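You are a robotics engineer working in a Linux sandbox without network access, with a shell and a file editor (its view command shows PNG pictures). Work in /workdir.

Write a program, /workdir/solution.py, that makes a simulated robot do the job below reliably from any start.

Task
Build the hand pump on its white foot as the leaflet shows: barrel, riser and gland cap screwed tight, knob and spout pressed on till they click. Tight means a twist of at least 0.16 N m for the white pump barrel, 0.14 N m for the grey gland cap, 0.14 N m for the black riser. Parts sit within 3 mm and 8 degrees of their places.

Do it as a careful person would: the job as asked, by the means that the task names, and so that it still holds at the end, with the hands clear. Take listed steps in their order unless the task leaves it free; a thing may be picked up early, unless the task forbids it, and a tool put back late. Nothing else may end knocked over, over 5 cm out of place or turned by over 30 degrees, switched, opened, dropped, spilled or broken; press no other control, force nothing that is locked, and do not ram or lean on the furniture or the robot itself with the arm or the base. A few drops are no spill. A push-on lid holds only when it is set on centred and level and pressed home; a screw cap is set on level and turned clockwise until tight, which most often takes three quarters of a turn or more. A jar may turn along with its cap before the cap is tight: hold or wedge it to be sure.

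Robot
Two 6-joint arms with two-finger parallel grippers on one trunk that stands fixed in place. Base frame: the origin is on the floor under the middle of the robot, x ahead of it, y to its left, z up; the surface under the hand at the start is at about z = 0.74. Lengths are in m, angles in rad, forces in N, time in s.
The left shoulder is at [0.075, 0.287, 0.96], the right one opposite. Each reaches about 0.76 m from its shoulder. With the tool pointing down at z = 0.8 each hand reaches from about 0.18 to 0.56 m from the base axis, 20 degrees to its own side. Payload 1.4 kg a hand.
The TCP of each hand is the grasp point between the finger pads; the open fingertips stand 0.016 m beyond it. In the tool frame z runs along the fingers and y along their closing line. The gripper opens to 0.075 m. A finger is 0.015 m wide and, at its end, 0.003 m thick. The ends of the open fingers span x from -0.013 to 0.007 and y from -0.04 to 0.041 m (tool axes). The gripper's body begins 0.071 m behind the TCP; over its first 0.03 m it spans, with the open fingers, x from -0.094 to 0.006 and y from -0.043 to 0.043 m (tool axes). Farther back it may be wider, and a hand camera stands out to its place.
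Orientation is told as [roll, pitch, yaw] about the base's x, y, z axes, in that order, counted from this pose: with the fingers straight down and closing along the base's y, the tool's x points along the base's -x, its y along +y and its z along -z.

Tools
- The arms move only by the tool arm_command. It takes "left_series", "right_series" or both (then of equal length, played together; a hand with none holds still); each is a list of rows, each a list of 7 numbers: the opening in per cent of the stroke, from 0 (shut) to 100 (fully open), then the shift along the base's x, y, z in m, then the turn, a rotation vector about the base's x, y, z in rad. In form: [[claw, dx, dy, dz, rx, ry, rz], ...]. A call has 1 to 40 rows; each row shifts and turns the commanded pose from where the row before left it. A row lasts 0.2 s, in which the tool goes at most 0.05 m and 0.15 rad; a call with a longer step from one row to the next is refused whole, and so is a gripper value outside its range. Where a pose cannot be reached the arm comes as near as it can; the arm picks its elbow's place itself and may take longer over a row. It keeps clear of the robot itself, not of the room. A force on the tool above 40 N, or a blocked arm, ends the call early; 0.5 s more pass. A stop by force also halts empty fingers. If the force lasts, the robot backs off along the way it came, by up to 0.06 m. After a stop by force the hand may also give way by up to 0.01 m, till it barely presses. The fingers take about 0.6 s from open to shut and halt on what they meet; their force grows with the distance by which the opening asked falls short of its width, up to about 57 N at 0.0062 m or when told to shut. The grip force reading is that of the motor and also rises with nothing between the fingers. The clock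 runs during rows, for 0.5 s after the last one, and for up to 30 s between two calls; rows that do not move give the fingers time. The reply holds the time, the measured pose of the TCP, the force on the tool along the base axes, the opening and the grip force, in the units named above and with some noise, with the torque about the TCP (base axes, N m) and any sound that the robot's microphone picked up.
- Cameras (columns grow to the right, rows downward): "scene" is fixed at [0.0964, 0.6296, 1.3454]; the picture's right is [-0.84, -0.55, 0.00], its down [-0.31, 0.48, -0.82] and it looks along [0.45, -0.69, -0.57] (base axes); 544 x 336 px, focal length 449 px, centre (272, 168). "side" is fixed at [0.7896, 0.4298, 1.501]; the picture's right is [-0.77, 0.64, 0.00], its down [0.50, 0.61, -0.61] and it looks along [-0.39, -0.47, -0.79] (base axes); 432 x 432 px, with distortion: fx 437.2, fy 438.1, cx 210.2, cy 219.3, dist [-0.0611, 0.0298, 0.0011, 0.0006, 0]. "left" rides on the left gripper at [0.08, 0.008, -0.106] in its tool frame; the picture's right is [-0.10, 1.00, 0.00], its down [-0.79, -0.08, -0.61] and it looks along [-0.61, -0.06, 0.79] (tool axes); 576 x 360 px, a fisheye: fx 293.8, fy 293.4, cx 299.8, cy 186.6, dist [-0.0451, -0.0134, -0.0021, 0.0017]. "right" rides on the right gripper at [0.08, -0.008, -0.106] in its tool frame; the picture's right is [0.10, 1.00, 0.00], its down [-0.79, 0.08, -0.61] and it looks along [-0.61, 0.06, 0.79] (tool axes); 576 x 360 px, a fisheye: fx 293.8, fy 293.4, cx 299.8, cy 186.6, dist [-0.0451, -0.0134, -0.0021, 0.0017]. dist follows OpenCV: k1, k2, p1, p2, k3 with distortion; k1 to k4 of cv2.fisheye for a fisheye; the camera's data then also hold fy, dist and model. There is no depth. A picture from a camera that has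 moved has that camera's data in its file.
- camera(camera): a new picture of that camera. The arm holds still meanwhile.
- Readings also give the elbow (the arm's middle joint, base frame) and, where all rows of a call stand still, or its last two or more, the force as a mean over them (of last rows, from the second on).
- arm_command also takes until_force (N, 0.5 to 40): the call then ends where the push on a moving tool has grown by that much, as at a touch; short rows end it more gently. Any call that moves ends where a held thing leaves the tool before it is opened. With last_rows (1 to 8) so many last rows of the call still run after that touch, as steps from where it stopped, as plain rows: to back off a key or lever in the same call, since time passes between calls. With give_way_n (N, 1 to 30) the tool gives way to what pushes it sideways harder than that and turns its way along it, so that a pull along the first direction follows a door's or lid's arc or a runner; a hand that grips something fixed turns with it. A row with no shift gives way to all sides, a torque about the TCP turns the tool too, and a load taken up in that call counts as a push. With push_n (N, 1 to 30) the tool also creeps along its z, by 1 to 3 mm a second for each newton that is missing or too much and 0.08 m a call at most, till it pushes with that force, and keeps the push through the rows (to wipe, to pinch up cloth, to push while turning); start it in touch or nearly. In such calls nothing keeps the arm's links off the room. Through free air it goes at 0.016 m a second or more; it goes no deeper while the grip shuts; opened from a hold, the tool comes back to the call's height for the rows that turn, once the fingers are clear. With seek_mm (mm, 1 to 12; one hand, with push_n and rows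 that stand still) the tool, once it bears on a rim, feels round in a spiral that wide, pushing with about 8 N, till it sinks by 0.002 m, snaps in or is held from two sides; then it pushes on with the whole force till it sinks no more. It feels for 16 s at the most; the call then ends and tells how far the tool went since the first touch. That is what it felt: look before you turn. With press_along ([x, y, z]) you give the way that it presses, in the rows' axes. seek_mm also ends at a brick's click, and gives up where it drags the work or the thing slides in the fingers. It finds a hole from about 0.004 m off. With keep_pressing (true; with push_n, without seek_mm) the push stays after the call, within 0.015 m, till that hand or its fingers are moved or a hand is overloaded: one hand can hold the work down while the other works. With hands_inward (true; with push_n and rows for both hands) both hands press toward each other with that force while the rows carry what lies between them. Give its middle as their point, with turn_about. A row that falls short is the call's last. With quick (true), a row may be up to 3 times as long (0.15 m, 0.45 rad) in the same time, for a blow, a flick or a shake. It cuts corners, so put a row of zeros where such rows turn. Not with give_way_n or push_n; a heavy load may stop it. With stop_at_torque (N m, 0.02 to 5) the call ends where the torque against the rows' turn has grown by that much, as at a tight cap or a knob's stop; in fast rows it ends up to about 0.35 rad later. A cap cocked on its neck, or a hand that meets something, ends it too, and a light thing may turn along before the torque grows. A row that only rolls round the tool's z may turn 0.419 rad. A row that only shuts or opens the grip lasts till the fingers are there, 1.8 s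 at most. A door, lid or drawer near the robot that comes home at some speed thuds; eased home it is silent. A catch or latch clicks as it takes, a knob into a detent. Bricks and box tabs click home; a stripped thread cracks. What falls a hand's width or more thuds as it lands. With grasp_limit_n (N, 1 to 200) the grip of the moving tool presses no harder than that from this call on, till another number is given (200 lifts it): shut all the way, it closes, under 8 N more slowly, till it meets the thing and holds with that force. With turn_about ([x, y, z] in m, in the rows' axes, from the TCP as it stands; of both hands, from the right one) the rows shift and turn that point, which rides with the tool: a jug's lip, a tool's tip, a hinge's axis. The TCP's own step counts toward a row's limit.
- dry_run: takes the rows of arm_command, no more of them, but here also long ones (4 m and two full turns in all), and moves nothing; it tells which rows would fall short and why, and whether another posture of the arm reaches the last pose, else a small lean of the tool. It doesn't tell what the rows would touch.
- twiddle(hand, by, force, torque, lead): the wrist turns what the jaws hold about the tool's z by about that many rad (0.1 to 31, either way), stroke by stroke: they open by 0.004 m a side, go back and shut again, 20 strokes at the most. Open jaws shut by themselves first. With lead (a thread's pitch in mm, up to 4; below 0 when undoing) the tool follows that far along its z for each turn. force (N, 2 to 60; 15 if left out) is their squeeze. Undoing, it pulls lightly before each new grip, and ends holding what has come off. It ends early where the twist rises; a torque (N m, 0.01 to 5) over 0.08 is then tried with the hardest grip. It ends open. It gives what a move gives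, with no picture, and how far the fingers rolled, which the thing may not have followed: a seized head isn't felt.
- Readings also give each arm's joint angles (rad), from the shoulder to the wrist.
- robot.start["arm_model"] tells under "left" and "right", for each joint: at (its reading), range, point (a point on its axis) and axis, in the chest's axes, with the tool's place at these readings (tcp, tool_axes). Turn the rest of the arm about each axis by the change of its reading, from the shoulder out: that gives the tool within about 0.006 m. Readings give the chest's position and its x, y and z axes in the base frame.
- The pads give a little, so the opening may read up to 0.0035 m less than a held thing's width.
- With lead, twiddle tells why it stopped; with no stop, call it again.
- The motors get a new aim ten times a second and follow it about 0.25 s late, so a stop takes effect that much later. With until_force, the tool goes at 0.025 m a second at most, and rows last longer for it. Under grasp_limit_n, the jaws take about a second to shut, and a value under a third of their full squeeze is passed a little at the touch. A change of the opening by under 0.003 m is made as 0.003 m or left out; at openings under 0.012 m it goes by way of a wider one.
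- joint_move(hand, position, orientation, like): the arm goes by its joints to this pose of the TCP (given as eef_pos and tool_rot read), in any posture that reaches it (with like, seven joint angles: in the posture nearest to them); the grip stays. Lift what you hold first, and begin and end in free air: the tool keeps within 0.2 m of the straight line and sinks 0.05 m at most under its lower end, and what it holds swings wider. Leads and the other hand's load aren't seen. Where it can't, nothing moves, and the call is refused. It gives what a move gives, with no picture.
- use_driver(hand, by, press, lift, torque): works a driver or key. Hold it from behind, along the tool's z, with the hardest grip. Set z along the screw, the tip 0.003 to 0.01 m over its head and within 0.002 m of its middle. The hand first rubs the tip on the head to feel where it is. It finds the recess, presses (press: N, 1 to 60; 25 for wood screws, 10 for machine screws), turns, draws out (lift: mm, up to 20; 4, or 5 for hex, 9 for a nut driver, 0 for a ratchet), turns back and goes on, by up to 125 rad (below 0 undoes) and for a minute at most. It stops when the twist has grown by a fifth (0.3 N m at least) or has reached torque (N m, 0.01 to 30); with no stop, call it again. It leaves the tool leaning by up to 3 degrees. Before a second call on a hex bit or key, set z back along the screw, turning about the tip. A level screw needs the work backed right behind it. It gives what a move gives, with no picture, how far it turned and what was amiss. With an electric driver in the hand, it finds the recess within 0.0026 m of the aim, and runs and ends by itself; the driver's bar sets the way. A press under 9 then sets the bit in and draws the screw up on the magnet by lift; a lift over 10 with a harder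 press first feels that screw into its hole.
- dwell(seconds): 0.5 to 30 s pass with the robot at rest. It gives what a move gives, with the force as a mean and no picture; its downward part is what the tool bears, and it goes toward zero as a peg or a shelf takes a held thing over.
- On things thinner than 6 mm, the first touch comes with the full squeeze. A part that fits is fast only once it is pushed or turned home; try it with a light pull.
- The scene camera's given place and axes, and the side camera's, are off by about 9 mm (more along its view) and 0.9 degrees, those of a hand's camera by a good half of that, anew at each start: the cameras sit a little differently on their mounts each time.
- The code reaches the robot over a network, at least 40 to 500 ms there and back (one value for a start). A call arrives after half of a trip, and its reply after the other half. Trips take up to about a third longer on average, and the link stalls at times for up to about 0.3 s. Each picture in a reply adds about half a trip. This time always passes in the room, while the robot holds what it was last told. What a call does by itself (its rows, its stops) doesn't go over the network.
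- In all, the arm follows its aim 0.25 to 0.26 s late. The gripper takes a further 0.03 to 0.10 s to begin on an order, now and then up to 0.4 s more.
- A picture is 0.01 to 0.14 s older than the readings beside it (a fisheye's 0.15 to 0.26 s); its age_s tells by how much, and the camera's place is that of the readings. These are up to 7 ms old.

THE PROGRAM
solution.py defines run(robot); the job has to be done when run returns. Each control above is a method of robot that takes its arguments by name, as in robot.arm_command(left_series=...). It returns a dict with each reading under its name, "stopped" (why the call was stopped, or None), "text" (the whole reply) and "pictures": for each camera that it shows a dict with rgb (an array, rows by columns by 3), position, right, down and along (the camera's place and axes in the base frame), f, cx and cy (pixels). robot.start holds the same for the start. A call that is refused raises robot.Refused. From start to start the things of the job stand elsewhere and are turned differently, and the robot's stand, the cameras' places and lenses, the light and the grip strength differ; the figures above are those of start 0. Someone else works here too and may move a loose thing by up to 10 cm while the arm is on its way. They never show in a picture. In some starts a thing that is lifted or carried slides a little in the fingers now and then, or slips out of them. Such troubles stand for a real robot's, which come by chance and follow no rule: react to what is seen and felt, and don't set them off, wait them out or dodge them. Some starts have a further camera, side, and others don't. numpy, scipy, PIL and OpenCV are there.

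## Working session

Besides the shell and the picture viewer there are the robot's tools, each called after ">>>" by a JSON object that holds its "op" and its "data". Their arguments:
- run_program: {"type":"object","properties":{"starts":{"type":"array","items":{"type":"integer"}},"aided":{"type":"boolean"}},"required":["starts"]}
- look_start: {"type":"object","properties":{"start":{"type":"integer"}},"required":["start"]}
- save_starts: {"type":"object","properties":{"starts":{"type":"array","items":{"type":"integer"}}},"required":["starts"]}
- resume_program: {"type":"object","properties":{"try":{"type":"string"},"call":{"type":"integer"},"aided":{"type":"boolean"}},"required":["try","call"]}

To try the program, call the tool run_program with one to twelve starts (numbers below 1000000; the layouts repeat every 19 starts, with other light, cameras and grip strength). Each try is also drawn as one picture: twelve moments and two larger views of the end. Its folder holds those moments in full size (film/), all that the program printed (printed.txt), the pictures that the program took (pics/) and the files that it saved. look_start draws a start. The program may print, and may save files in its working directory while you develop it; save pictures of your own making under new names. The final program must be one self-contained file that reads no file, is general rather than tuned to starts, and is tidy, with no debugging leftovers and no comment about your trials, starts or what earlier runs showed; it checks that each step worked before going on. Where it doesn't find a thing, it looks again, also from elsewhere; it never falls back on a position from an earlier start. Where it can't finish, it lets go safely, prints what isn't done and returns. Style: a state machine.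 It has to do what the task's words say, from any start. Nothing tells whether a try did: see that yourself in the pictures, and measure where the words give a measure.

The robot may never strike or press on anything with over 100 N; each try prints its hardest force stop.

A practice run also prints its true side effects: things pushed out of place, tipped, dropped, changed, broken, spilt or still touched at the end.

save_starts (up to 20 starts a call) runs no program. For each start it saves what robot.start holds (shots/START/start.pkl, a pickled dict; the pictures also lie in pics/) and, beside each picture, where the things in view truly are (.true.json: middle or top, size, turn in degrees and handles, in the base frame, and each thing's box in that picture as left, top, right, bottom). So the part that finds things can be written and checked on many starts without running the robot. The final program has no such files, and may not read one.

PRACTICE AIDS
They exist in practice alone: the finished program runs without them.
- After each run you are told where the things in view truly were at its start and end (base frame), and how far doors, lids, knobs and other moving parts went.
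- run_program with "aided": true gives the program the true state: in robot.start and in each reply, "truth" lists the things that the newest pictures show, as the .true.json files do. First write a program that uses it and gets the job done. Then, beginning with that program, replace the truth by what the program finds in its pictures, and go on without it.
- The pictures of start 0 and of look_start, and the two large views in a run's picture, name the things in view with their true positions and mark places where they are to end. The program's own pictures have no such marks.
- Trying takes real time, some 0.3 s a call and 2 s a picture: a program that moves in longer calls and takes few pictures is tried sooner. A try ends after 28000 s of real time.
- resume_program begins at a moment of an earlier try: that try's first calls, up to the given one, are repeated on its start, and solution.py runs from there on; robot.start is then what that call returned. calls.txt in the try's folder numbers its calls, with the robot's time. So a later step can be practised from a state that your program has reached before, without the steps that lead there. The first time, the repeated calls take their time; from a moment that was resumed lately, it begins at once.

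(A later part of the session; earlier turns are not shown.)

View /workdir/v/a.png

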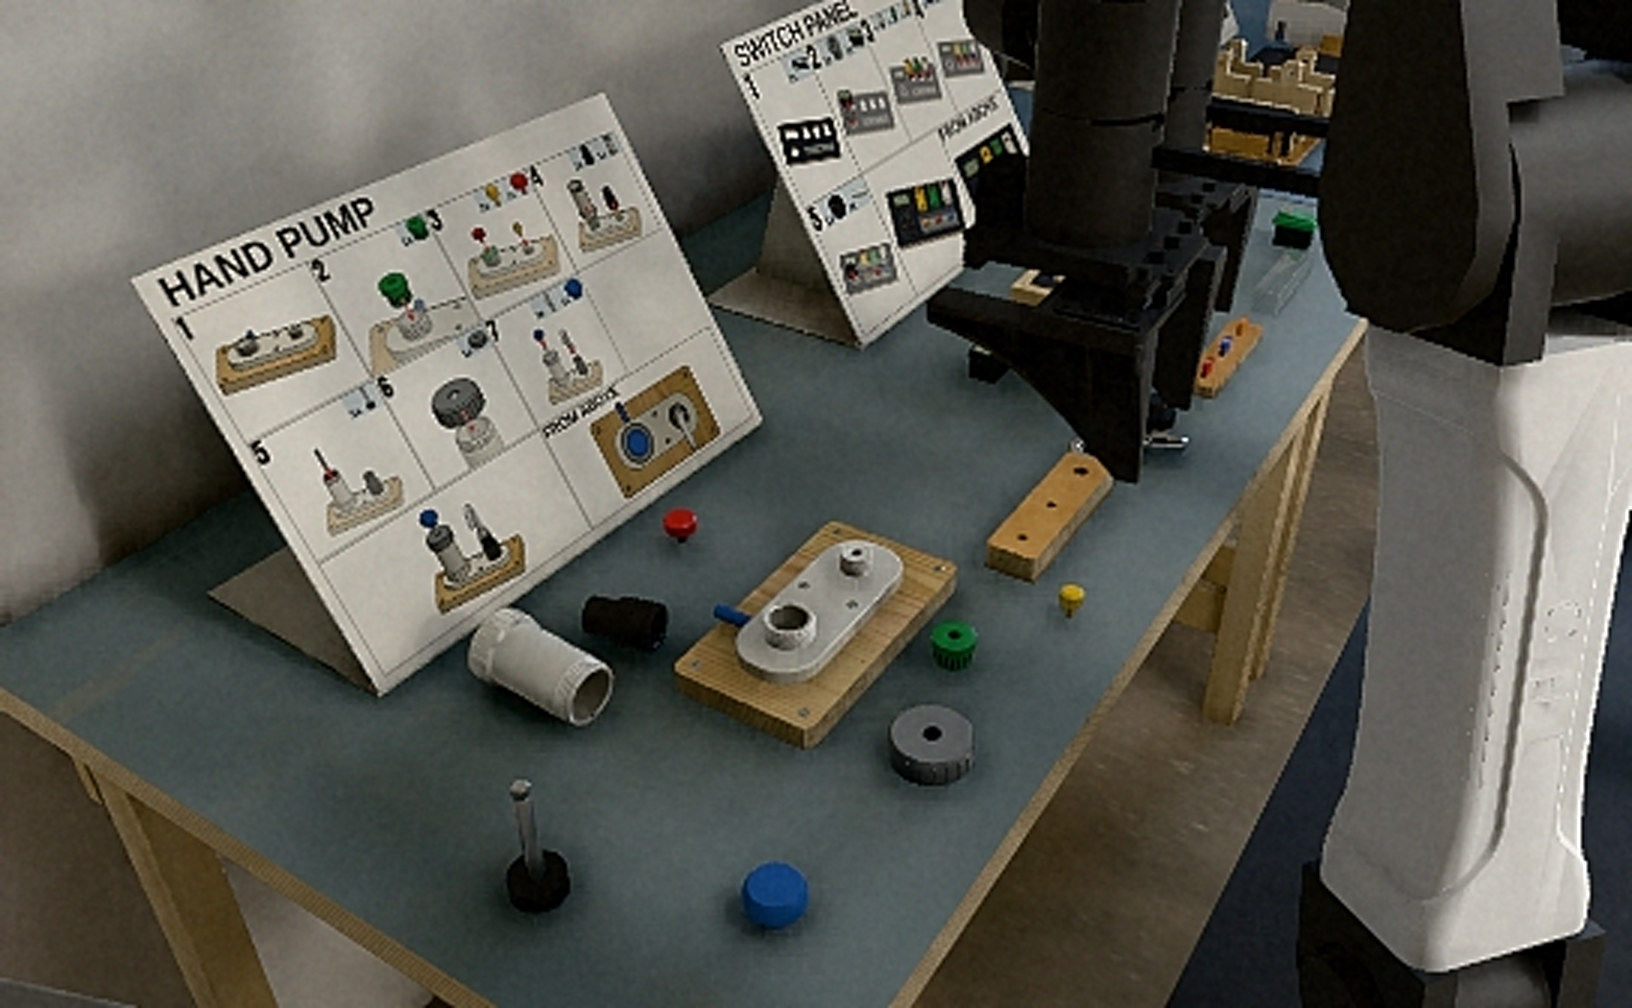

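View /workdir/v/b.png

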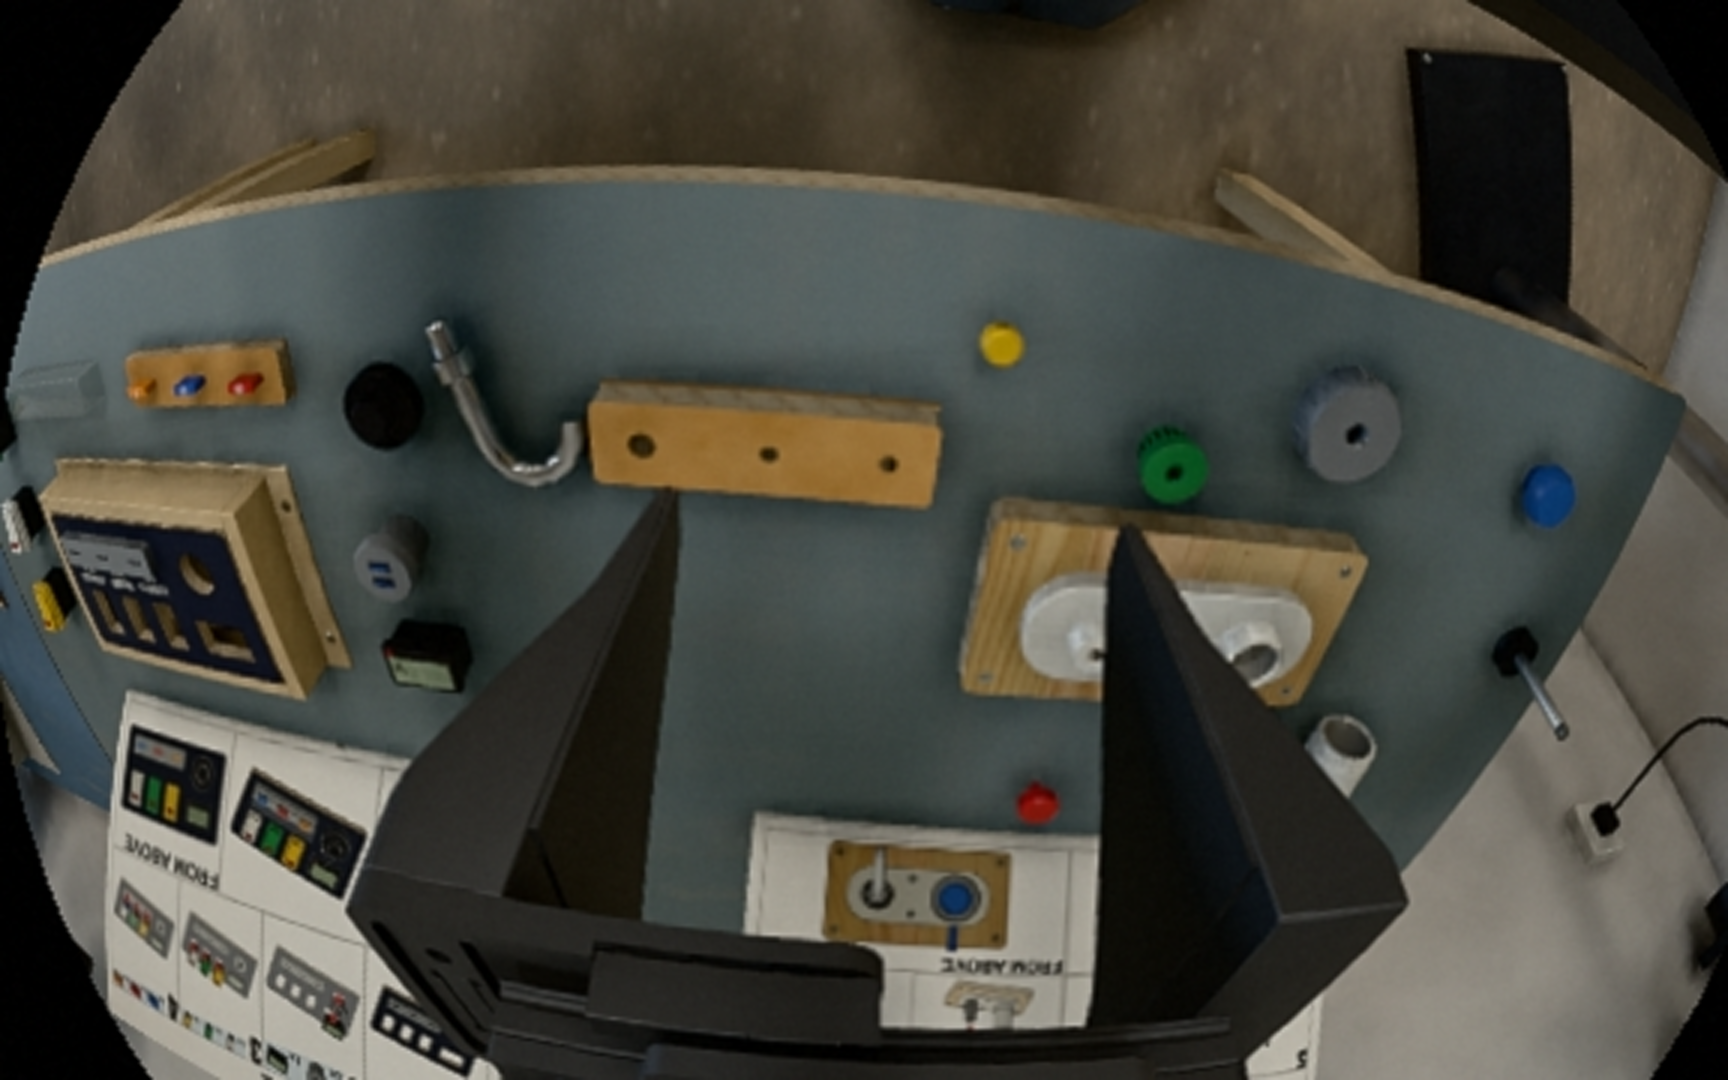

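View /workdir/v/d.png

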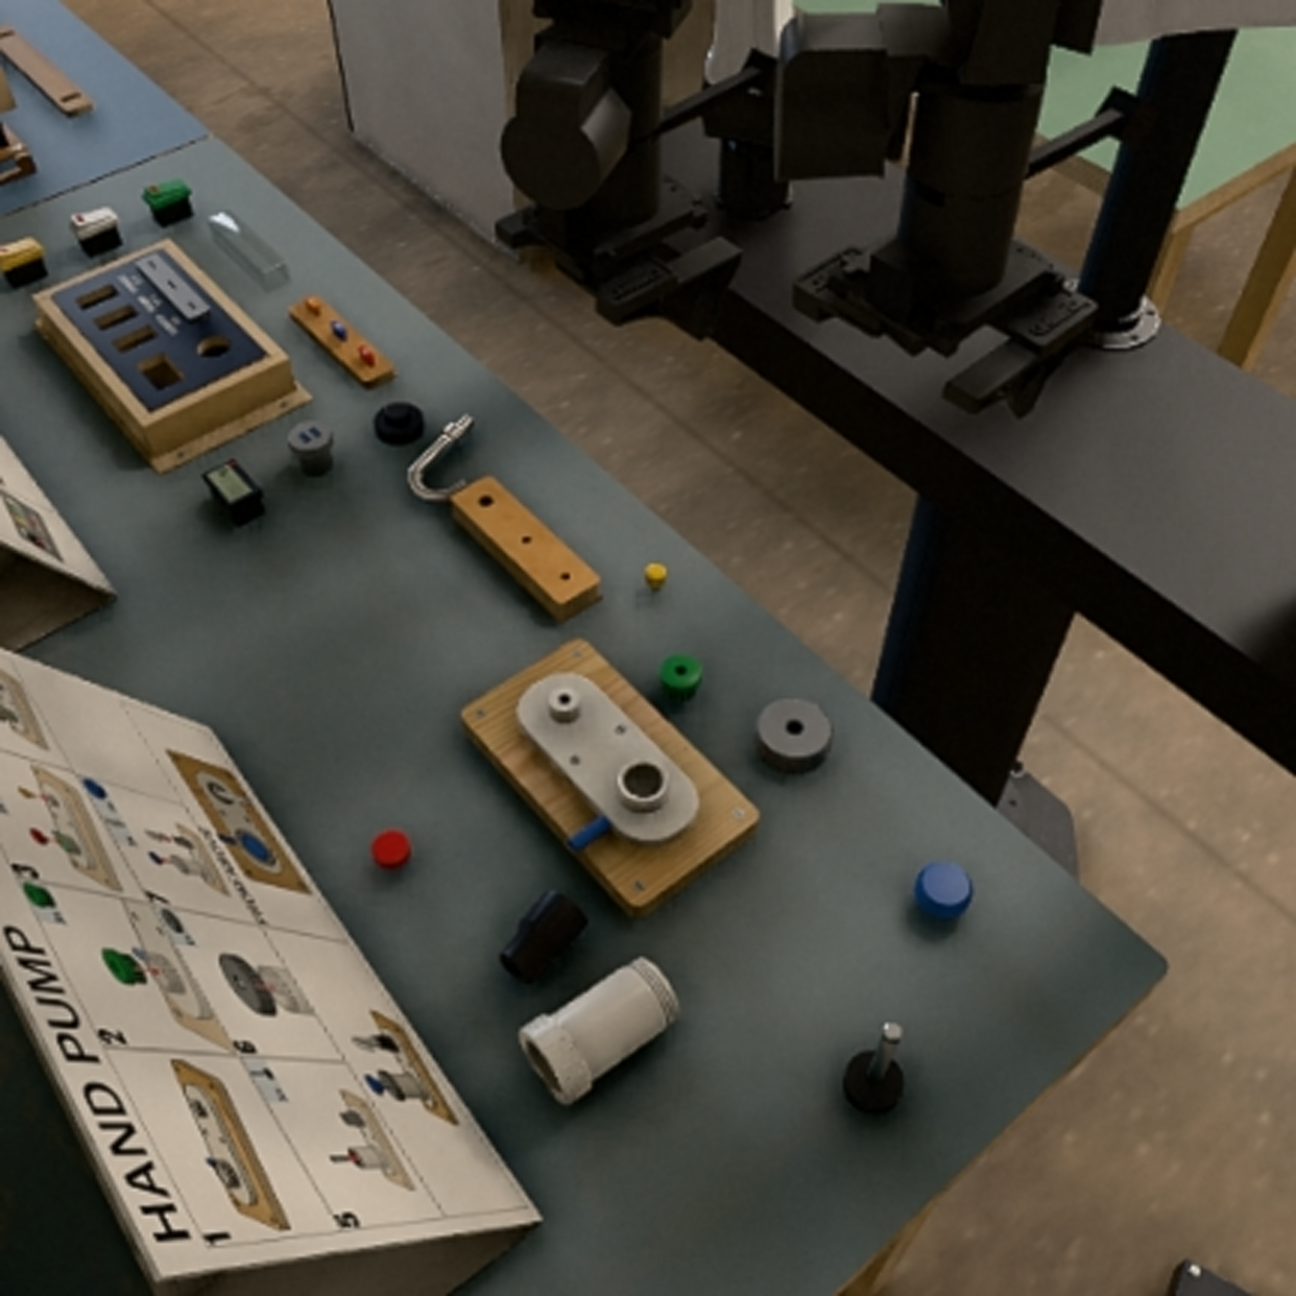

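```bash
cd /workdir; cat > tab.py <<'E'
import json,glob,pickle,sys
names=["green strainer","red inlet valve","yellow outlet valve","pump plunger","white pump barrel","black riser","grey gland cap","blue pump knob","swivel spout"]
def truth(s):
    T={}
    for f in glob.glob(f'shots/{s}/pics/*.true.json'):
        for t in json.load(open(f))['things']: T[t['name']]=t
    return T
if __name__=='__main__':
  for n in names:
    print(n)
    for s in range(19):
        t=truth(s).get(n)
        print('  ',s,t and (t['centre'],t['size'],t['yaw'],t['tilt'],t['foot_top_z']))
  print(set(k for s in range(19) for k in truth(s)))
E
python3 tab.py
python3 - <<'E'
import cv2,numpy as np
for g,ss in enumerate([range(0,9),range(9,18)]):
    ims=[cv2.resize(cv2.imread(f'/workdir/shots/{s}/pics/000_scene.png'),(640,395)) for s in ss]
    for s,i in zip(ss,ims): cv2.putText(i,str(s),(5,25),0,1,(0,255,255),2)
    cv2.imwrite(f'/workdir/v/g{g}.png',np.vstack([np.hstack(ims[i*3:i*3+3]) for i in range(3)]))
E
```

```text
green strainer
   0 ([0.4, 0.004, 0.751], [0.03, 0.03, 0.022], -174.0, 0, [0.74, 0.762])
   1 ([0.468, 0.392, 0.751], [0.03, 0.03, 0.022], -128.0, 0, [0.74, 0.762])
   2 ([0.589, 0.021, 0.751], [0.03, 0.03, 0.022], 178.0, 0, [0.74, 0.762])
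   3 ([0.376, -0.067, 0.751], [0.03, 0.03, 0.022], 143.0, 0, [0.74, 0.762])
   4 ([0.442, -0.293, 0.751], [0.03, 0.03, 0.022], -146.0, 0, [0.74, 0.762])
   5 ([0.536, -0.17, 0.751], [0.03, 0.03, 0.022], 66.0, 0, [0.74, 0.762])
   6 ([0.385, 0.028, 0.751], [0.03, 0.03, 0.022], -105.0, 0, [0.74, 0.762])
   7 ([0.336, 0.142, 0.751], [0.03, 0.03, 0.022], -60.0, 0, [0.74, 0.762])
   8 ([0.675, -0.072, 0.751], [0.03, 0.03, 0.022], -156.0, 0, [0.74, 0.762])
   9 ([0.391, 0.133, 0.751], [0.03, 0.03, 0.022], 96.0, 0, [0.74, 0.762])
   10 ([0.478, 0.181, 0.751], [0.03, 0.03, 0.022], -125.0, 0, [0.74, 0.762])
   11 ([0.385, 0.03, 0.751], [0.03, 0.03, 0.022], -149.0, 0, [0.74, 0.762])
   12 ([0.326, 0.199, 0.751], [0.03, 0.03, 0.022], -123.0, 0, [0.74, 0.762])
   13 ([0.534, -0.209, 0.751], [0.03, 0.03, 0.022], 112.0, 0, [0.74, 0.762])
   14 ([0.35, 0.399, 0.751], [0.03, 0.03, 0.022], -105.0, 0, [0.74, 0.762])
   15 ([0.505, 0.284, 0.751], [0.03, 0.03, 0.022], 20.0, 0, [0.74, 0.762])
   16 ([0.625, -0.055, 0.751], [0.03, 0.03, 0.022], 97.0, 0, [0.74, 0.762])
   17 ([0.376, 0.023, 0.751], [0.03, 0.03, 0.022], 49.0, 0, [0.74, 0.762])
   18 ([0.599, 0.203, 0.751], [0.03, 0.03, 0.022], -91.0, 0, [0.74, 0.762])
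red inlet valve
   0 ([0.641, -0.006, 0.751], [0.025, 0.025, 0.023], 86.0, 0, [0.74, 0.763])
   1 ([0.42, -0.138, 0.751], [0.025, 0.025, 0.023], 165.0, 180, [0.74, 0.763])
   2 ([0.538, -0.233, 0.751], [0.025, 0.025, 0.023], 53.0, 0, [0.74, 0.763])
   3 ([0.589, -0.035, 0.751], [0.025, 0.025, 0.023], -145.0, 0, [0.74, 0.763])
   4 ([0.443, 0.001, 0.751], [0.025, 0.025, 0.023], -95.0, 0, [0.74, 0.763])
   5 ([0.394, -0.018, 0.751], [0.025, 0.025, 0.023], 79.0, 0, [0.74, 0.763])
   6 ([0.552, -0.107, 0.751], [0.025, 0.025, 0.023], -162.0, 0, [0.74, 0.763])
   7 ([0.492, -0.273, 0.751], [0.025, 0.025, 0.023], 139.0, 0, [0.74, 0.763])
   8 ([0.404, -0.047, 0.751], [0.025, 0.025, 0.023], -62.0, 0, [0.74, 0.763])
   9 ([0.629, -0.108, 0.751], [0.025, 0.025, 0.023], -143.0, 0, [0.74, 0.763])
   10 ([0.361, -0.202, 0.751], [0.025, 0.025, 0.023], 127.0, 0, [0.74, 0.763])
   11 ([0.528, -0.22, 0.751], [0.025, 0.025, 0.023], 83.0, 0, [0.74, 0.763])
   12 ([0.37, 0.047, 0.751], [0.025, 0.025, 0.023], -2.0, 180, [0.74, 0.763])
   13 ([0.654, -0.075, 0.751], [0.025, 0.025, 0.023], -120.0, 0, [0.74, 0.763])
   14 ([0.536, -0.201, 0.751], [0.025, 0.025, 0.023], -128.0, 0, [0.74, 0.763])
   15 ([0.582, 0.044, 0.751], [0.025, 0.025, 0.023], -175.0, 0, [0.74, 0.763])
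   16 ([0.382, -0.039, 0.751], [0.025, 0.025, 0.023], -109.0, 0, [0.74, 0.763])
   17 ([0.378, -0.145, 0.751], [0.025, 0.025, 0.023], 141.0, 0, [0.74, 0.763])
   18 ([0.39, 0.09, 0.751], [0.025, 0.025, 0.023], 148.0, 0, [0.74, 0.763])
yellow outlet valve
   0 ([0.353, -0.081, 0.751], [0.016, 0.016, 0.023], 117.0, 0, [0.74, 0.763])
   1 ([0.438, 0.038, 0.751], [0.016, 0.016, 0.023], 149.0, 0, [0.74, 0.763])
   2 ([0.297, -0.117, 0.751], [0.016, 0.016, 0.023], 31.0, 0, [0.74, 0.763])
   3 ([0.343, 0.118, 0.751], [0.016, 0.016, 0.023], -17.0, 0, [0.74, 0.763])
   4 ([0.498, 0.075, 0.751], [0.016, 0.016, 0.023], -94.0, 0, [0.74, 0.763])
   5 ([0.469, 0.024, 0.748], [0.016, 0.016, 0.023], 83.0, 90, [0.738, 0.757])
   6 ([0.445, -0.232, 0.751], [0.016, 0.016, 0.023], -90.0, 0, [0.74, 0.763])
   7 ([0.496, -0.22, 0.751], [0.016, 0.016, 0.023], 95.0, 0, [0.74, 0.763])
   8 ([0.47, -0.305, 0.751], [0.016, 0.016, 0.023], 154.0, 0, [0.74, 0.763])
   9 ([0.379, 0.191, 0.751], [0.016, 0.016, 0.023], -105.0, 0, [0.74, 0.763])
   10 ([0.566, -0.277, 0.751], [0.016, 0.016, 0.023], -45.0, 0, [0.74, 0.763])
   11 ([0.342, -0.018, 0.751], [0.016, 0.016, 0.023], -104.0, 0, [0.74, 0.763])
   12 ([0.371, 0.116, 0.751], [0.016, 0.016, 0.023], -24.0, 0, [0.74, 0.763])
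   13 ([0.578, -0.365, 0.751], [0.016, 0.016, 0.023], 70.0, 0, [0.74, 0.763])
   14 ([0.465, -0.137, 0.751], [0.016, 0.016, 0.023], 96.0, 0, [0.74, 0.763])
   15 ([0.331, 0.031, 0.751], [0.016, 0.016, 0.023], 40.0, 0, [0.74, 0.763])
   16 ([0.583, 0.075, 0.751], [0.016, 0.016, 0.023], -171.0, 0, [0.74, 0.763])
   17 ([0.5, -0.168, 0.751], [0.016, 0.016, 0.023], -163.0, 0, [0.74, 0.763])
   18 ([0.338, -0.045, 0.751], [0.016, 0.016, 0.023], 162.0, 0, [0.74, 0.763])
pump plunger
   0 ([0.505, 0.302, 0.782], [0.034, 0.034, 0.085], 104.0, 0, [0.74, 0.825])
   1 ([0.573, 0.293, 0.782], [0.034, 0.034, 0.085], -99.0, 0, [0.74, 0.825])
   2 ([0.687, -0.165, 0.782], [0.034, 0.034, 0.085], 155.0, 0, [0.74, 0.825])
   3 ([0.424, 0.274, 0.782], [0.034, 0.034, 0.085], -138.0, 0, [0.74, 0.825])
   4 ([0.565, 0.147, 0.782], [0.034, 0.034, 0.085], 143.0, 0, [0.74, 0.825])
   5 ([0.649, 0.034, 0.782], [0.034, 0.034, 0.085], -49.0, 0, [0.74, 0.825])
   6 ([0.359, 0.13, 0.782], [0.034, 0.034, 0.085], 154.0, 0, [0.74, 0.825])
   7 ([0.446, 0.142, 0.782], [0.034, 0.034, 0.085], 13.0, 0, [0.74, 0.825])
   8 ([0.342, -0.099, 0.782], [0.034, 0.034, 0.085], 72.0, 0, [0.74, 0.825])
   9 ([0.505, 0.33, 0.782], [0.034, 0.034, 0.085], -65.0, 0, [0.74, 0.825])
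   10 ([0.631, -0.072, 0.782], [0.034, 0.034, 0.085], 137.0, 0, [0.74, 0.825])
   11 ([0.581, 0.318, 0.782], [0.034, 0.034, 0.085], 8.0, 0, [0.74, 0.825])
   12 ([0.413, 0.238, 0.782], [0.034, 0.034, 0.085], 143.0, 0, [0.74, 0.825])
   13 ([0.451, -0.042, 0.782], [0.034, 0.034, 0.085], -66.0, 0, [0.74, 0.825])
   14 ([0.491, 0.33, 0.782], [0.034, 0.034, 0.085], 21.0, 0, [0.74, 0.825])
   15 ([0.349, 0.105, 0.782], [0.034, 0.034, 0.085], -158.0, 0, [0.74, 0.825])
   16 ([0.381, 0.33, 0.782], [0.034, 0.034, 0.085], -115.0, 0, [0.74, 0.825])
   17 ([0.569, 0.213, 0.782], [0.034, 0.034, 0.085], -42.0, 0, [0.74, 0.825])
   18 ([0.616, 0.054, 0.782], [0.034, 0.034, 0.085], 110.0, 0, [0.74, 0.825])
white pump barrel
   0 ([0.611, 0.179, 0.764], [0.05, 0.05, 0.085], 178.0, 93, [0.737, 0.791])
   1 ([0.731, 0.104, 0.764], [0.05, 0.05, 0.085], -118.0, 93, [0.737, 0.791])
   2 ([0.384, -0.055, 0.764], [0.05, 0.05, 0.085], -128.0, 93, [0.737, 0.791])
   3 ([0.523, 0.273, 0.764], [0.05, 0.05, 0.085], -102.0, 93, [0.737, 0.791])
   4 ([0.745, 0.23, 0.764], [0.05, 0.05, 0.085], 174.0, 93, [0.737, 0.791])
   5 ([0.55, 0.175, 0.764], [0.05, 0.05, 0.085], 131.0, 93, [0.737, 0.791])
   6 ([0.473, 0.287, 0.764], [0.05, 0.05, 0.085], -138.0, 93, [0.737, 0.791])
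   7 ([0.532, 0.225, 0.764], [0.05, 0.05, 0.085], -169.0, 93, [0.737, 0.791])
   8 ([0.561, -0.219, 0.764], [0.05, 0.05, 0.085], -54.0, 93, [0.737, 0.791])
   9 ([0.569, 0.052, 0.764], [0.05, 0.05, 0.085], 92.0, 93, [0.737, 0.791])
   10 ([0.652, 0.088, 0.764], [0.05, 0.05, 0.085], -28.0, 93, [0.737, 0.791])
   11 ([0.595, 0.187, 0.764], [0.05, 0.05, 0.085], 117.0, 93, [0.737, 0.791])
   12 ([0.462, 0.379, 0.764], [0.05, 0.05, 0.085], -176.0, 93, [0.737, 0.791])
   13 ([0.65, 0.079, 0.764], [0.05, 0.05, 0.085], -102.0, 93, [0.737, 0.791])
   14 ([0.637, 0.181, 0.764], [0.05, 0.05, 0.085], 139.0, 93, [0.737, 0.791])
   15 ([0.612, 0.308, 0.764], [0.05, 0.05, 0.085], 168.0, 93, [0.737, 0.791])
   16 ([0.616, 0.257, 0.764], [0.05, 0.05, 0.085], 12.0, 93, [0.737, 0.791])
   17 ([0.397, 0.141, 0.764], [0.05, 0.05, 0.085], 147.0, 93, [0.737, 0.791])
   18 ([0.57, 0.271, 0.764], [0.05, 0.05, 0.085], -171.0, 93, [0.737, 0.791])
black riser
   0 ([0.603, 0.107, 0.757], [0.034, 0.034, 0.052], 15.0, 90, [0.74, 0.774])
   1 ([0.603, -0.034, 0.757], [0.034, 0.034, 0.052], -84.0, 90, [0.74, 0.774])
   2 ([0.394, -0.253, 0.757], [0.034, 0.034, 0.052], -149.0, 90, [0.74, 0.774])
   3 ([0.641, 0.043, 0.757], [0.034, 0.034, 0.052], 151.0, 90, [0.74, 0.774])
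   4 ([0.433, -0.195, 0.757], [0.034, 0.034, 0.052], 48.0, 90, [0.74, 0.774])
   5 ([0.44, -0.095, 0.757], [0.034, 0.034, 0.052], 7.0, 90, [0.74, 0.774])
   6 ([0.609, 0.002, 0.757], [0.034, 0.034, 0.052], -104.0, 90, [0.74, 0.774])
   7 ([0.591, 0.005, 0.757], [0.034, 0.034, 0.052], -103.0, 90, [0.74, 0.774])
   8 ([0.399, -0.293, 0.757], [0.034, 0.034, 0.052], -45.0, 90, [0.74, 0.774])
   9 ([0.334, -0.162, 0.757], [0.034, 0.034, 0.052], -120.0, 90, [0.74, 0.774])
   10 ([0.535, 0.004, 0.757], [0.034, 0.034, 0.052], 93.0, 90, [0.736, 0.778])
   11 ([0.392, -0.223, 0.757], [0.034, 0.034, 0.052], -43.0, 90, [0.74, 0.774])
   12 ([0.536, -0.032, 0.757], [0.034, 0.034, 0.052], -177.0, 90, [0.74, 0.774])
   13 ([0.612, -0.205, 0.757], [0.034, 0.034, 0.052], 148.0, 90, [0.74, 0.774])
   14 ([0.541, -0.093, 0.757], [0.034, 0.034, 0.052], -148.0, 90, [0.74, 0.774])
   15 ([0.588, 0.129, 0.757], [0.034, 0.034, 0.052], 77.0, 90, [0.74, 0.774])
   16 ([0.378, 0.067, 0.757], [0.034, 0.034, 0.052], 72.0, 90, [0.74, 0.774])
   17 ([0.512, -0.263, 0.757], [0.034, 0.034, 0.052], -166.0, 90, [0.74, 0.774])
   18 ([0.597, -0.201, 0.757], [0.034, 0.034, 0.052], 54.0, 90, [0.74, 0.774])
grey gland cap
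   0 ([0.37, 0.091, 0.749], [0.054, 0.054, 0.018], 141.0, 0, [0.74, 0.758])
   1 ([0.472, 0.313, 0.749], [0.054, 0.054, 0.018], -79.0, 0, [0.74, 0.758])
   2 ([0.527, 0.049, 0.749], [0.054, 0.054, 0.018], -46.0, 0, [0.74, 0.758])
   3 ([0.442, 0.174, 0.749], [0.054, 0.054, 0.018], 51.0, 0, [0.74, 0.758])
   4 ([0.452, -0.058, 0.749], [0.054, 0.054, 0.018], 177.0, 0, [0.74, 0.758])
   5 ([0.446, 0.169, 0.749], [0.054, 0.054, 0.018], 3.0, 0, [0.74, 0.758])
   6 ([0.593, 0.195, 0.749], [0.054, 0.054, 0.018], -146.0, 0, [0.74, 0.758])
   7 ([0.605, -0.104, 0.749], [0.054, 0.054, 0.018], -161.0, 0, [0.74, 0.758])
   8 ([0.566, 0.104, 0.749], [0.054, 0.054, 0.018], 116.0, 0, [0.74, 0.758])
   9 ([0.405, 0.277, 0.749], [0.054, 0.054, 0.018], -166.0, 0, [0.74, 0.758])
   10 ([0.373, -0.046, 0.749], [0.054, 0.054, 0.018], -130.0, 0, [0.74, 0.758])
   11 ([0.588, -0.043, 0.749], [0.054, 0.054, 0.018], -113.0, 0, [0.74, 0.758])
   12 ([0.521, 0.305, 0.749], [0.054, 0.054, 0.018], -8.0, 0, [0.74, 0.758])
   13 ([0.5, 0.167, 0.749], [0.054, 0.054, 0.018], -91.0, 0, [0.74, 0.758])
   14 ([0.395, 0.069, 0.749], [0.054, 0.054, 0.018], 43.0, 0, [0.74, 0.758])
   15 ([0.523, 0.409, 0.749], [0.054, 0.054, 0.018], -70.0, 0, [0.74, 0.758])
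   16 ([0.435, 0.237, 0.749], [0.054, 0.054, 0.018], -175.0, 0, [0.74, 0.758])
   17 ([0.456, 0.243, 0.749], [0.054, 0.054, 0.018], -149.0, 0, [0.74, 0.758])
   18 ([0.344, 0.362, 0.749], [0.054, 0.054, 0.018], -62.0, 0, [0.74, 0.758])
blue pump knob
   0 ([0.383, 0.243, 0.753], [0.036, 0.036, 0.026], 179.0, 0, [0.74, 0.766])
   1 ([0.471, 0.174, 0.753], [0.036, 0.036, 0.026], -28.0, 0, [0.74, 0.766])
   2 ([0.659, 0.086, 0.753], [0.036, 0.036, 0.026], 115.0, 0, [0.74, 0.766])
   3 ([0.452, 0.334, 0.753], [0.036, 0.036, 0.026], 0.0, 0, [0.74, 0.766])
   4 ([0.498, 0.158, 0.753], [0.036, 0.036, 0.026], 85.0, 0, [0.74, 0.766])
   5 ([0.675, 0.219, 0.753], [0.036, 0.036, 0.026], 36.0, 0, [0.74, 0.766])
   6 ([0.377, 0.21, 0.753], [0.036, 0.036, 0.026], -162.0, 0, [0.74, 0.766])
   7 ([0.594, 0.101, 0.753], [0.036, 0.036, 0.026], 176.0, 0, [0.74, 0.766])
   8 ([0.588, -0.048, 0.753], [0.036, 0.036, 0.026], -118.0, 0, [0.74, 0.766])
   9 ([0.573, 0.379, 0.753], [0.036, 0.036, 0.026], -156.0, 0, [0.74, 0.766])
   10 ([0.406, 0.045, 0.753], [0.036, 0.036, 0.026], 102.0, 0, [0.74, 0.766])
   11 ([0.411, 0.296, 0.753], [0.036, 0.036, 0.026], -61.0, 0, [0.74, 0.766])
   12 ([0.604, 0.268, 0.753], [0.036, 0.036, 0.026], 113.0, 0, [0.74, 0.766])
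   13 ([0.453, 0.238, 0.753], [0.036, 0.036, 0.026], 27.0, 0, [0.74, 0.766])
   14 ([0.381, 0.342, 0.753], [0.036, 0.036, 0.026], 98.0, 0, [0.74, 0.766])
   15 ([0.443, 0.284, 0.753], [0.036, 0.036, 0.026], -12.0, 0, [0.74, 0.766])
   16 ([0.519, 0.204, 0.753], [0.036, 0.036, 0.026], -166.0, 0, [0.74, 0.766])
   17 ([0.529, 0.147, 0.753], [0.036, 0.036, 0.026], 165.0, 0, [0.74, 0.766])
   18 ([0.33, 0.057, 0.753], [0.036, 0.036, 0.026], 140.0, 0, [0.74, 0.766])
swivel spout
   0 ([0.399, -0.29, 0.748], [0.019, 0.061, 0.096], 17.0, 93, [0.736, 0.761])
   1 ([0.485, 0.121, 0.748], [0.019, 0.061, 0.096], 32.0, 93, [0.736, 0.761])
   2 ([0.427, -0.345, 0.748], [0.019, 0.061, 0.096], 101.0, 93, [0.736, 0.761])
   3 ([0.522, -0.178, 0.748], [0.019, 0.061, 0.096], 179.0, 93, [0.736, 0.761])
   4 ([0.508, -0.305, 0.748], [0.019, 0.061, 0.096], -54.0, 93, [0.736, 0.761])
   5 ([0.616, -0.317, 0.748], [0.019, 0.061, 0.096], 53.0, 93, [0.736, 0.761])
   6 ([0.448, -0.07, 0.748], [0.019, 0.061, 0.096], 151.0, 93, [0.736, 0.761])
   7 ([0.354, -0.232, 0.748], [0.019, 0.061, 0.096], -77.0, 93, [0.736, 0.761])
   8 ([0.377, -0.387, 0.748], [0.019, 0.061, 0.096], -29.0, 93, [0.736, 0.761])
   9 ([0.523, -0.106, 0.748], [0.019, 0.061, 0.096], -63.0, 93, [0.736, 0.761])
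   10 ([0.578, -0.108, 0.748], [0.019, 0.061, 0.096], -99.0, 93, [0.736, 0.761])
   11 ([0.367, -0.105, 0.748], [0.019, 0.061, 0.096], -46.0, 93, [0.736, 0.761])
   12 ([0.547, -0.166, 0.748], [0.019, 0.061, 0.096], 5.0, 93, [0.736, 0.761])
   13 ([0.368, -0.313, 0.746], [0.019, 0.061, 0.096], 117.0, 90, [0.736, 0.756])
   14 ([0.383, -0.229, 0.748], [0.019, 0.061, 0.096], -52.0, 93, [0.736, 0.761])
   15 ([0.638, -0.077, 0.748], [0.019, 0.061, 0.096], 119.0, 93, [0.736, 0.761])
   16 ([0.465, -0.168, 0.748], [0.019, 0.061, 0.096], 62.0, 93, [0.736, 0.761])
   17 ([0.329, -0.331, 0.748], [0.019, 0.061, 0.096], 180.0, 94, [0.735, 0.761])
   18 ([0.506, -0.068, 0.748], [0.019, 0.061, 0.096], 147.0, 93, [0.736, 0.761])
{'pump plunger', 'red inlet valve', 'red blade fuse', 'grey gland cap', 'black dust cap', 'switch panel fascia', 'cable cleat', 'yellow outlet valve', 'swivel spout', 'black riser', 'round charger', 'battery voltmeter', 'blue blade fuse', 'orange blade fuse', 'blue pump knob', 'leaflet', 'white pump barrel', 'green strainer'}
```

View /workdir/v/g0.png

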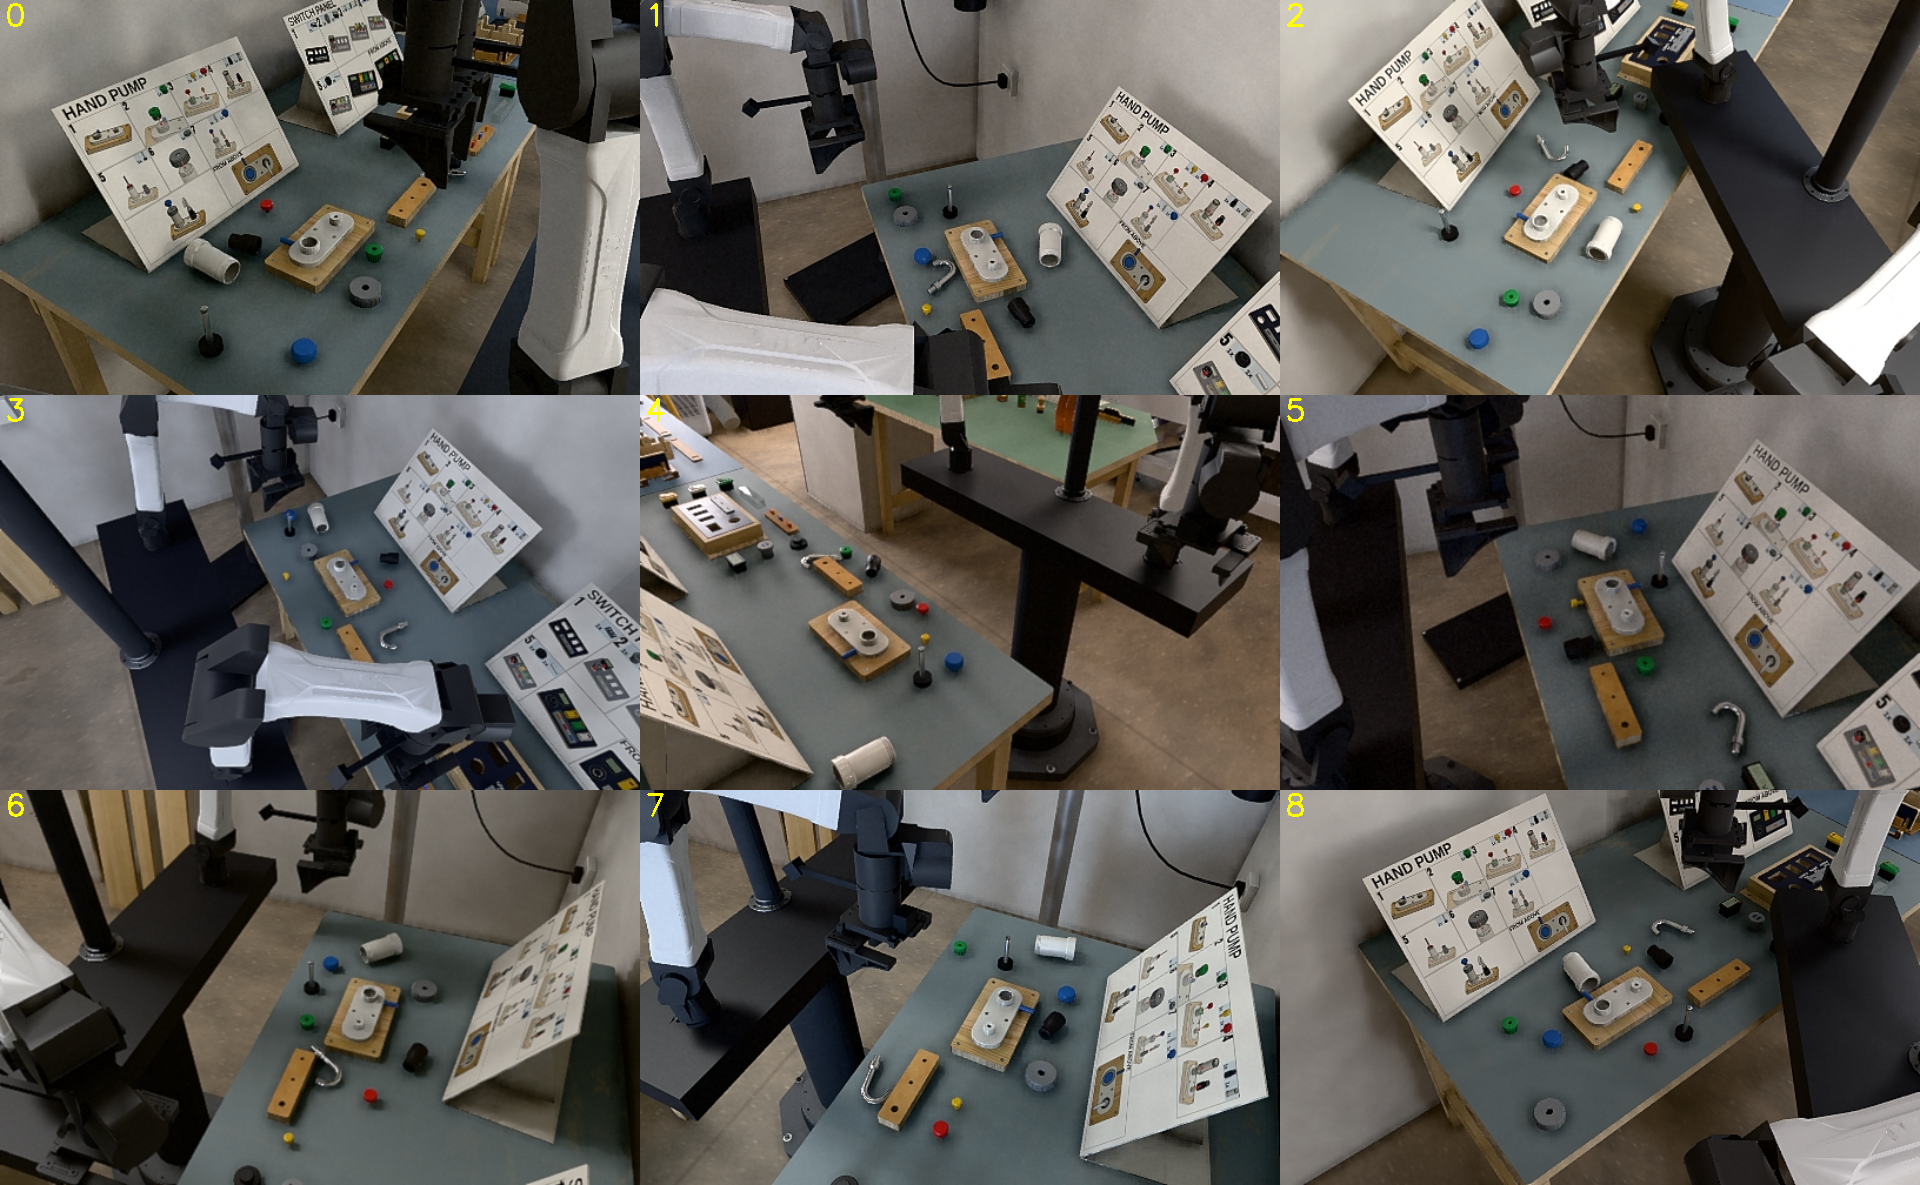

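View /workdir/v/g1.png

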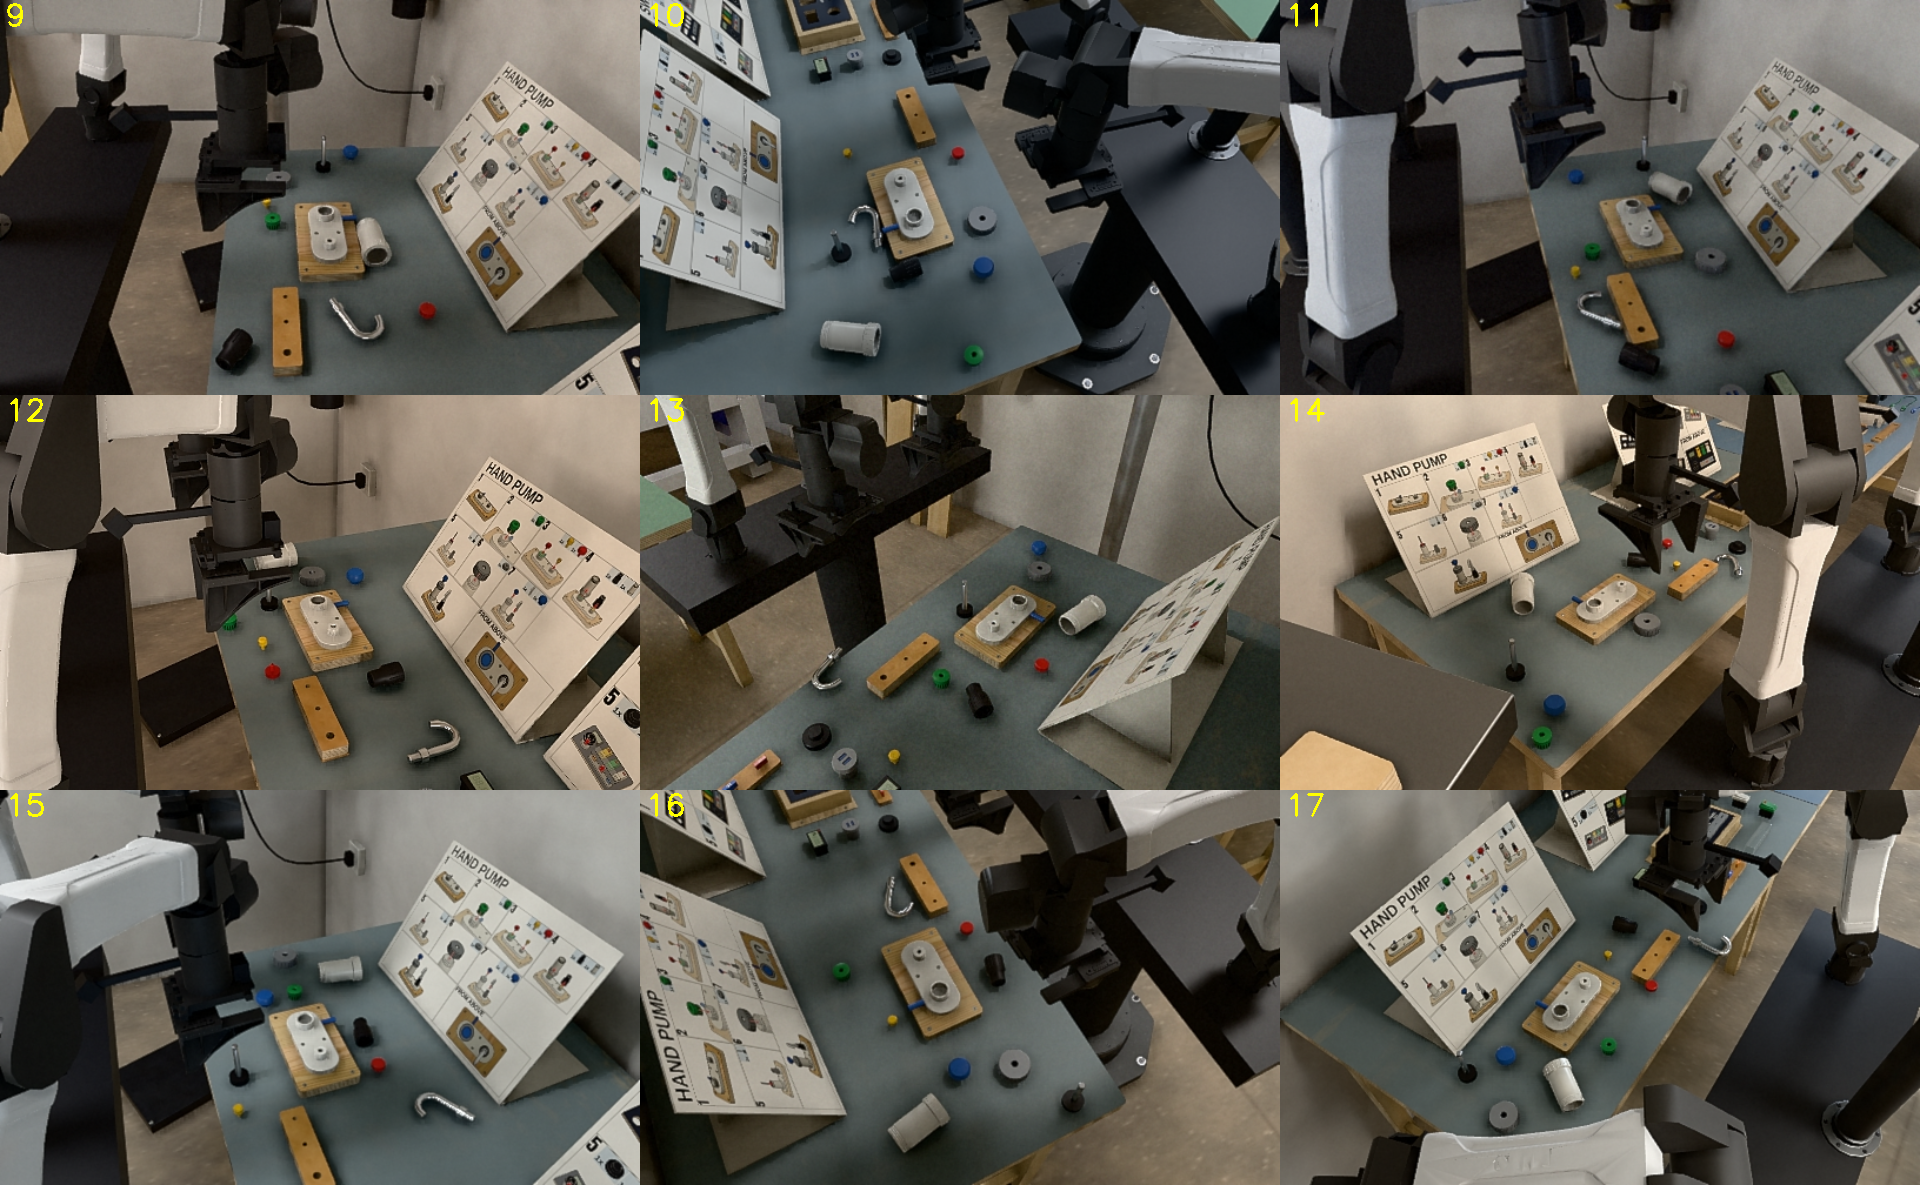

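```bash
cd /workdir; cat > solution.py <<'E'
import numpy as np, time, os, pickle
from scipy.spatial.transform import Rotation as Rot
R0=np.diag([-1.,1,-1])
def rpy(r,p,y): return Rot.from_euler('xyz',[r,p,y]).as_matrix()@R0
def run(robot):
    st=robot.start
    print(os.getcwd(), [m for m in dir(robot) if not m.startswith('_')])
    print(st.get('truth'))
    cmd={h:[np.array(st[h+'_eef_pos']),rpy(*st[h+'_tool_rot'])] for h in('left','right')}
    def go(h,p,R,claw=100,hold=2):
        p0,Ra=cmd[h]; d=np.array(p)-p0; w=Rot.from_matrix(R@Ra.T).as_rotvec()
        n=int(max(1,np.ceil(max(np.linalg.norm(d)/0.04,np.linalg.norm(w)/0.13))))
        rows=[[claw,*(d/n),*(w/n)]]*n+[[claw,0,0,0,0,0,0]]*hold
        t=time.time()
        r=robot.arm_command(**{h+'_series':[[float(x) for x in q] for q in rows]})
        cmd[h]=[np.array(p,float),R]
        print(h,'go',p,'err',np.round(np.array(r[h+'_eef_pos'])-p,4),np.round(Rot.from_matrix(rpy(*r[h+'_tool_rot'])@R.T).as_rotvec(),3),r['stopped'],list(r['pictures']),round(time.time()-t,2))
        return r
    r=go('right',[0.30,-0.30,0.98],rpy(0,0,0)); print(r['text']); print(r.keys())
    r=go('left',[0.55,0.10,1.0],rpy(0,-0.3,0)); r=robot.camera(camera='left'); print(r['text']); print(r.keys())
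    r=go('left',[0.66,0.12,0.98],rpy(0,-0.5,0)); robot.camera(camera='left')
    r=go('left',[0.66,0.0,0.98],rpy(0,-0.5,0)); robot.camera(camera='left')
    r=go('left',[0.62,0.02,0.88],rpy(0,-0.5,0)); robot.camera(camera='left')
    r=go('left',[0.62,0.12,0.89],rpy(0,-0.5,0)); robot.camera(camera='left')
    r=go('left',[0.50,0.09,0.85],rpy(0,0.0,0)); robot.camera(camera='left')
    r=go('left',[0.50,0.09,0.81],rpy(0,0.0,0)); robot.camera(camera='left')
    r=go('left',[0.49,0.01,0.81],rpy(0,0.0,0)); robot.camera(camera='left')
    for i in range(3): r=go('left',[0.49,0.01,0.81],rpy(0,0.0,0))
    r=robot.dry_run(left_series=[[100,0.2,0,0,0,0,0]]); print(r['text']); print(r)
    r=go('left',[0.40,0.1,0.9],rpy(0,0.0,0)); 
    r=go('right',[0.40,-0.12,0.85],rpy(0.6,0,1.2)); robot.camera(camera='right');robot.camera(camera='left'); robot.camera(camera='scene')
    print(r['text']); print(r.get('truth'))
E
```

```text
(no output)
```

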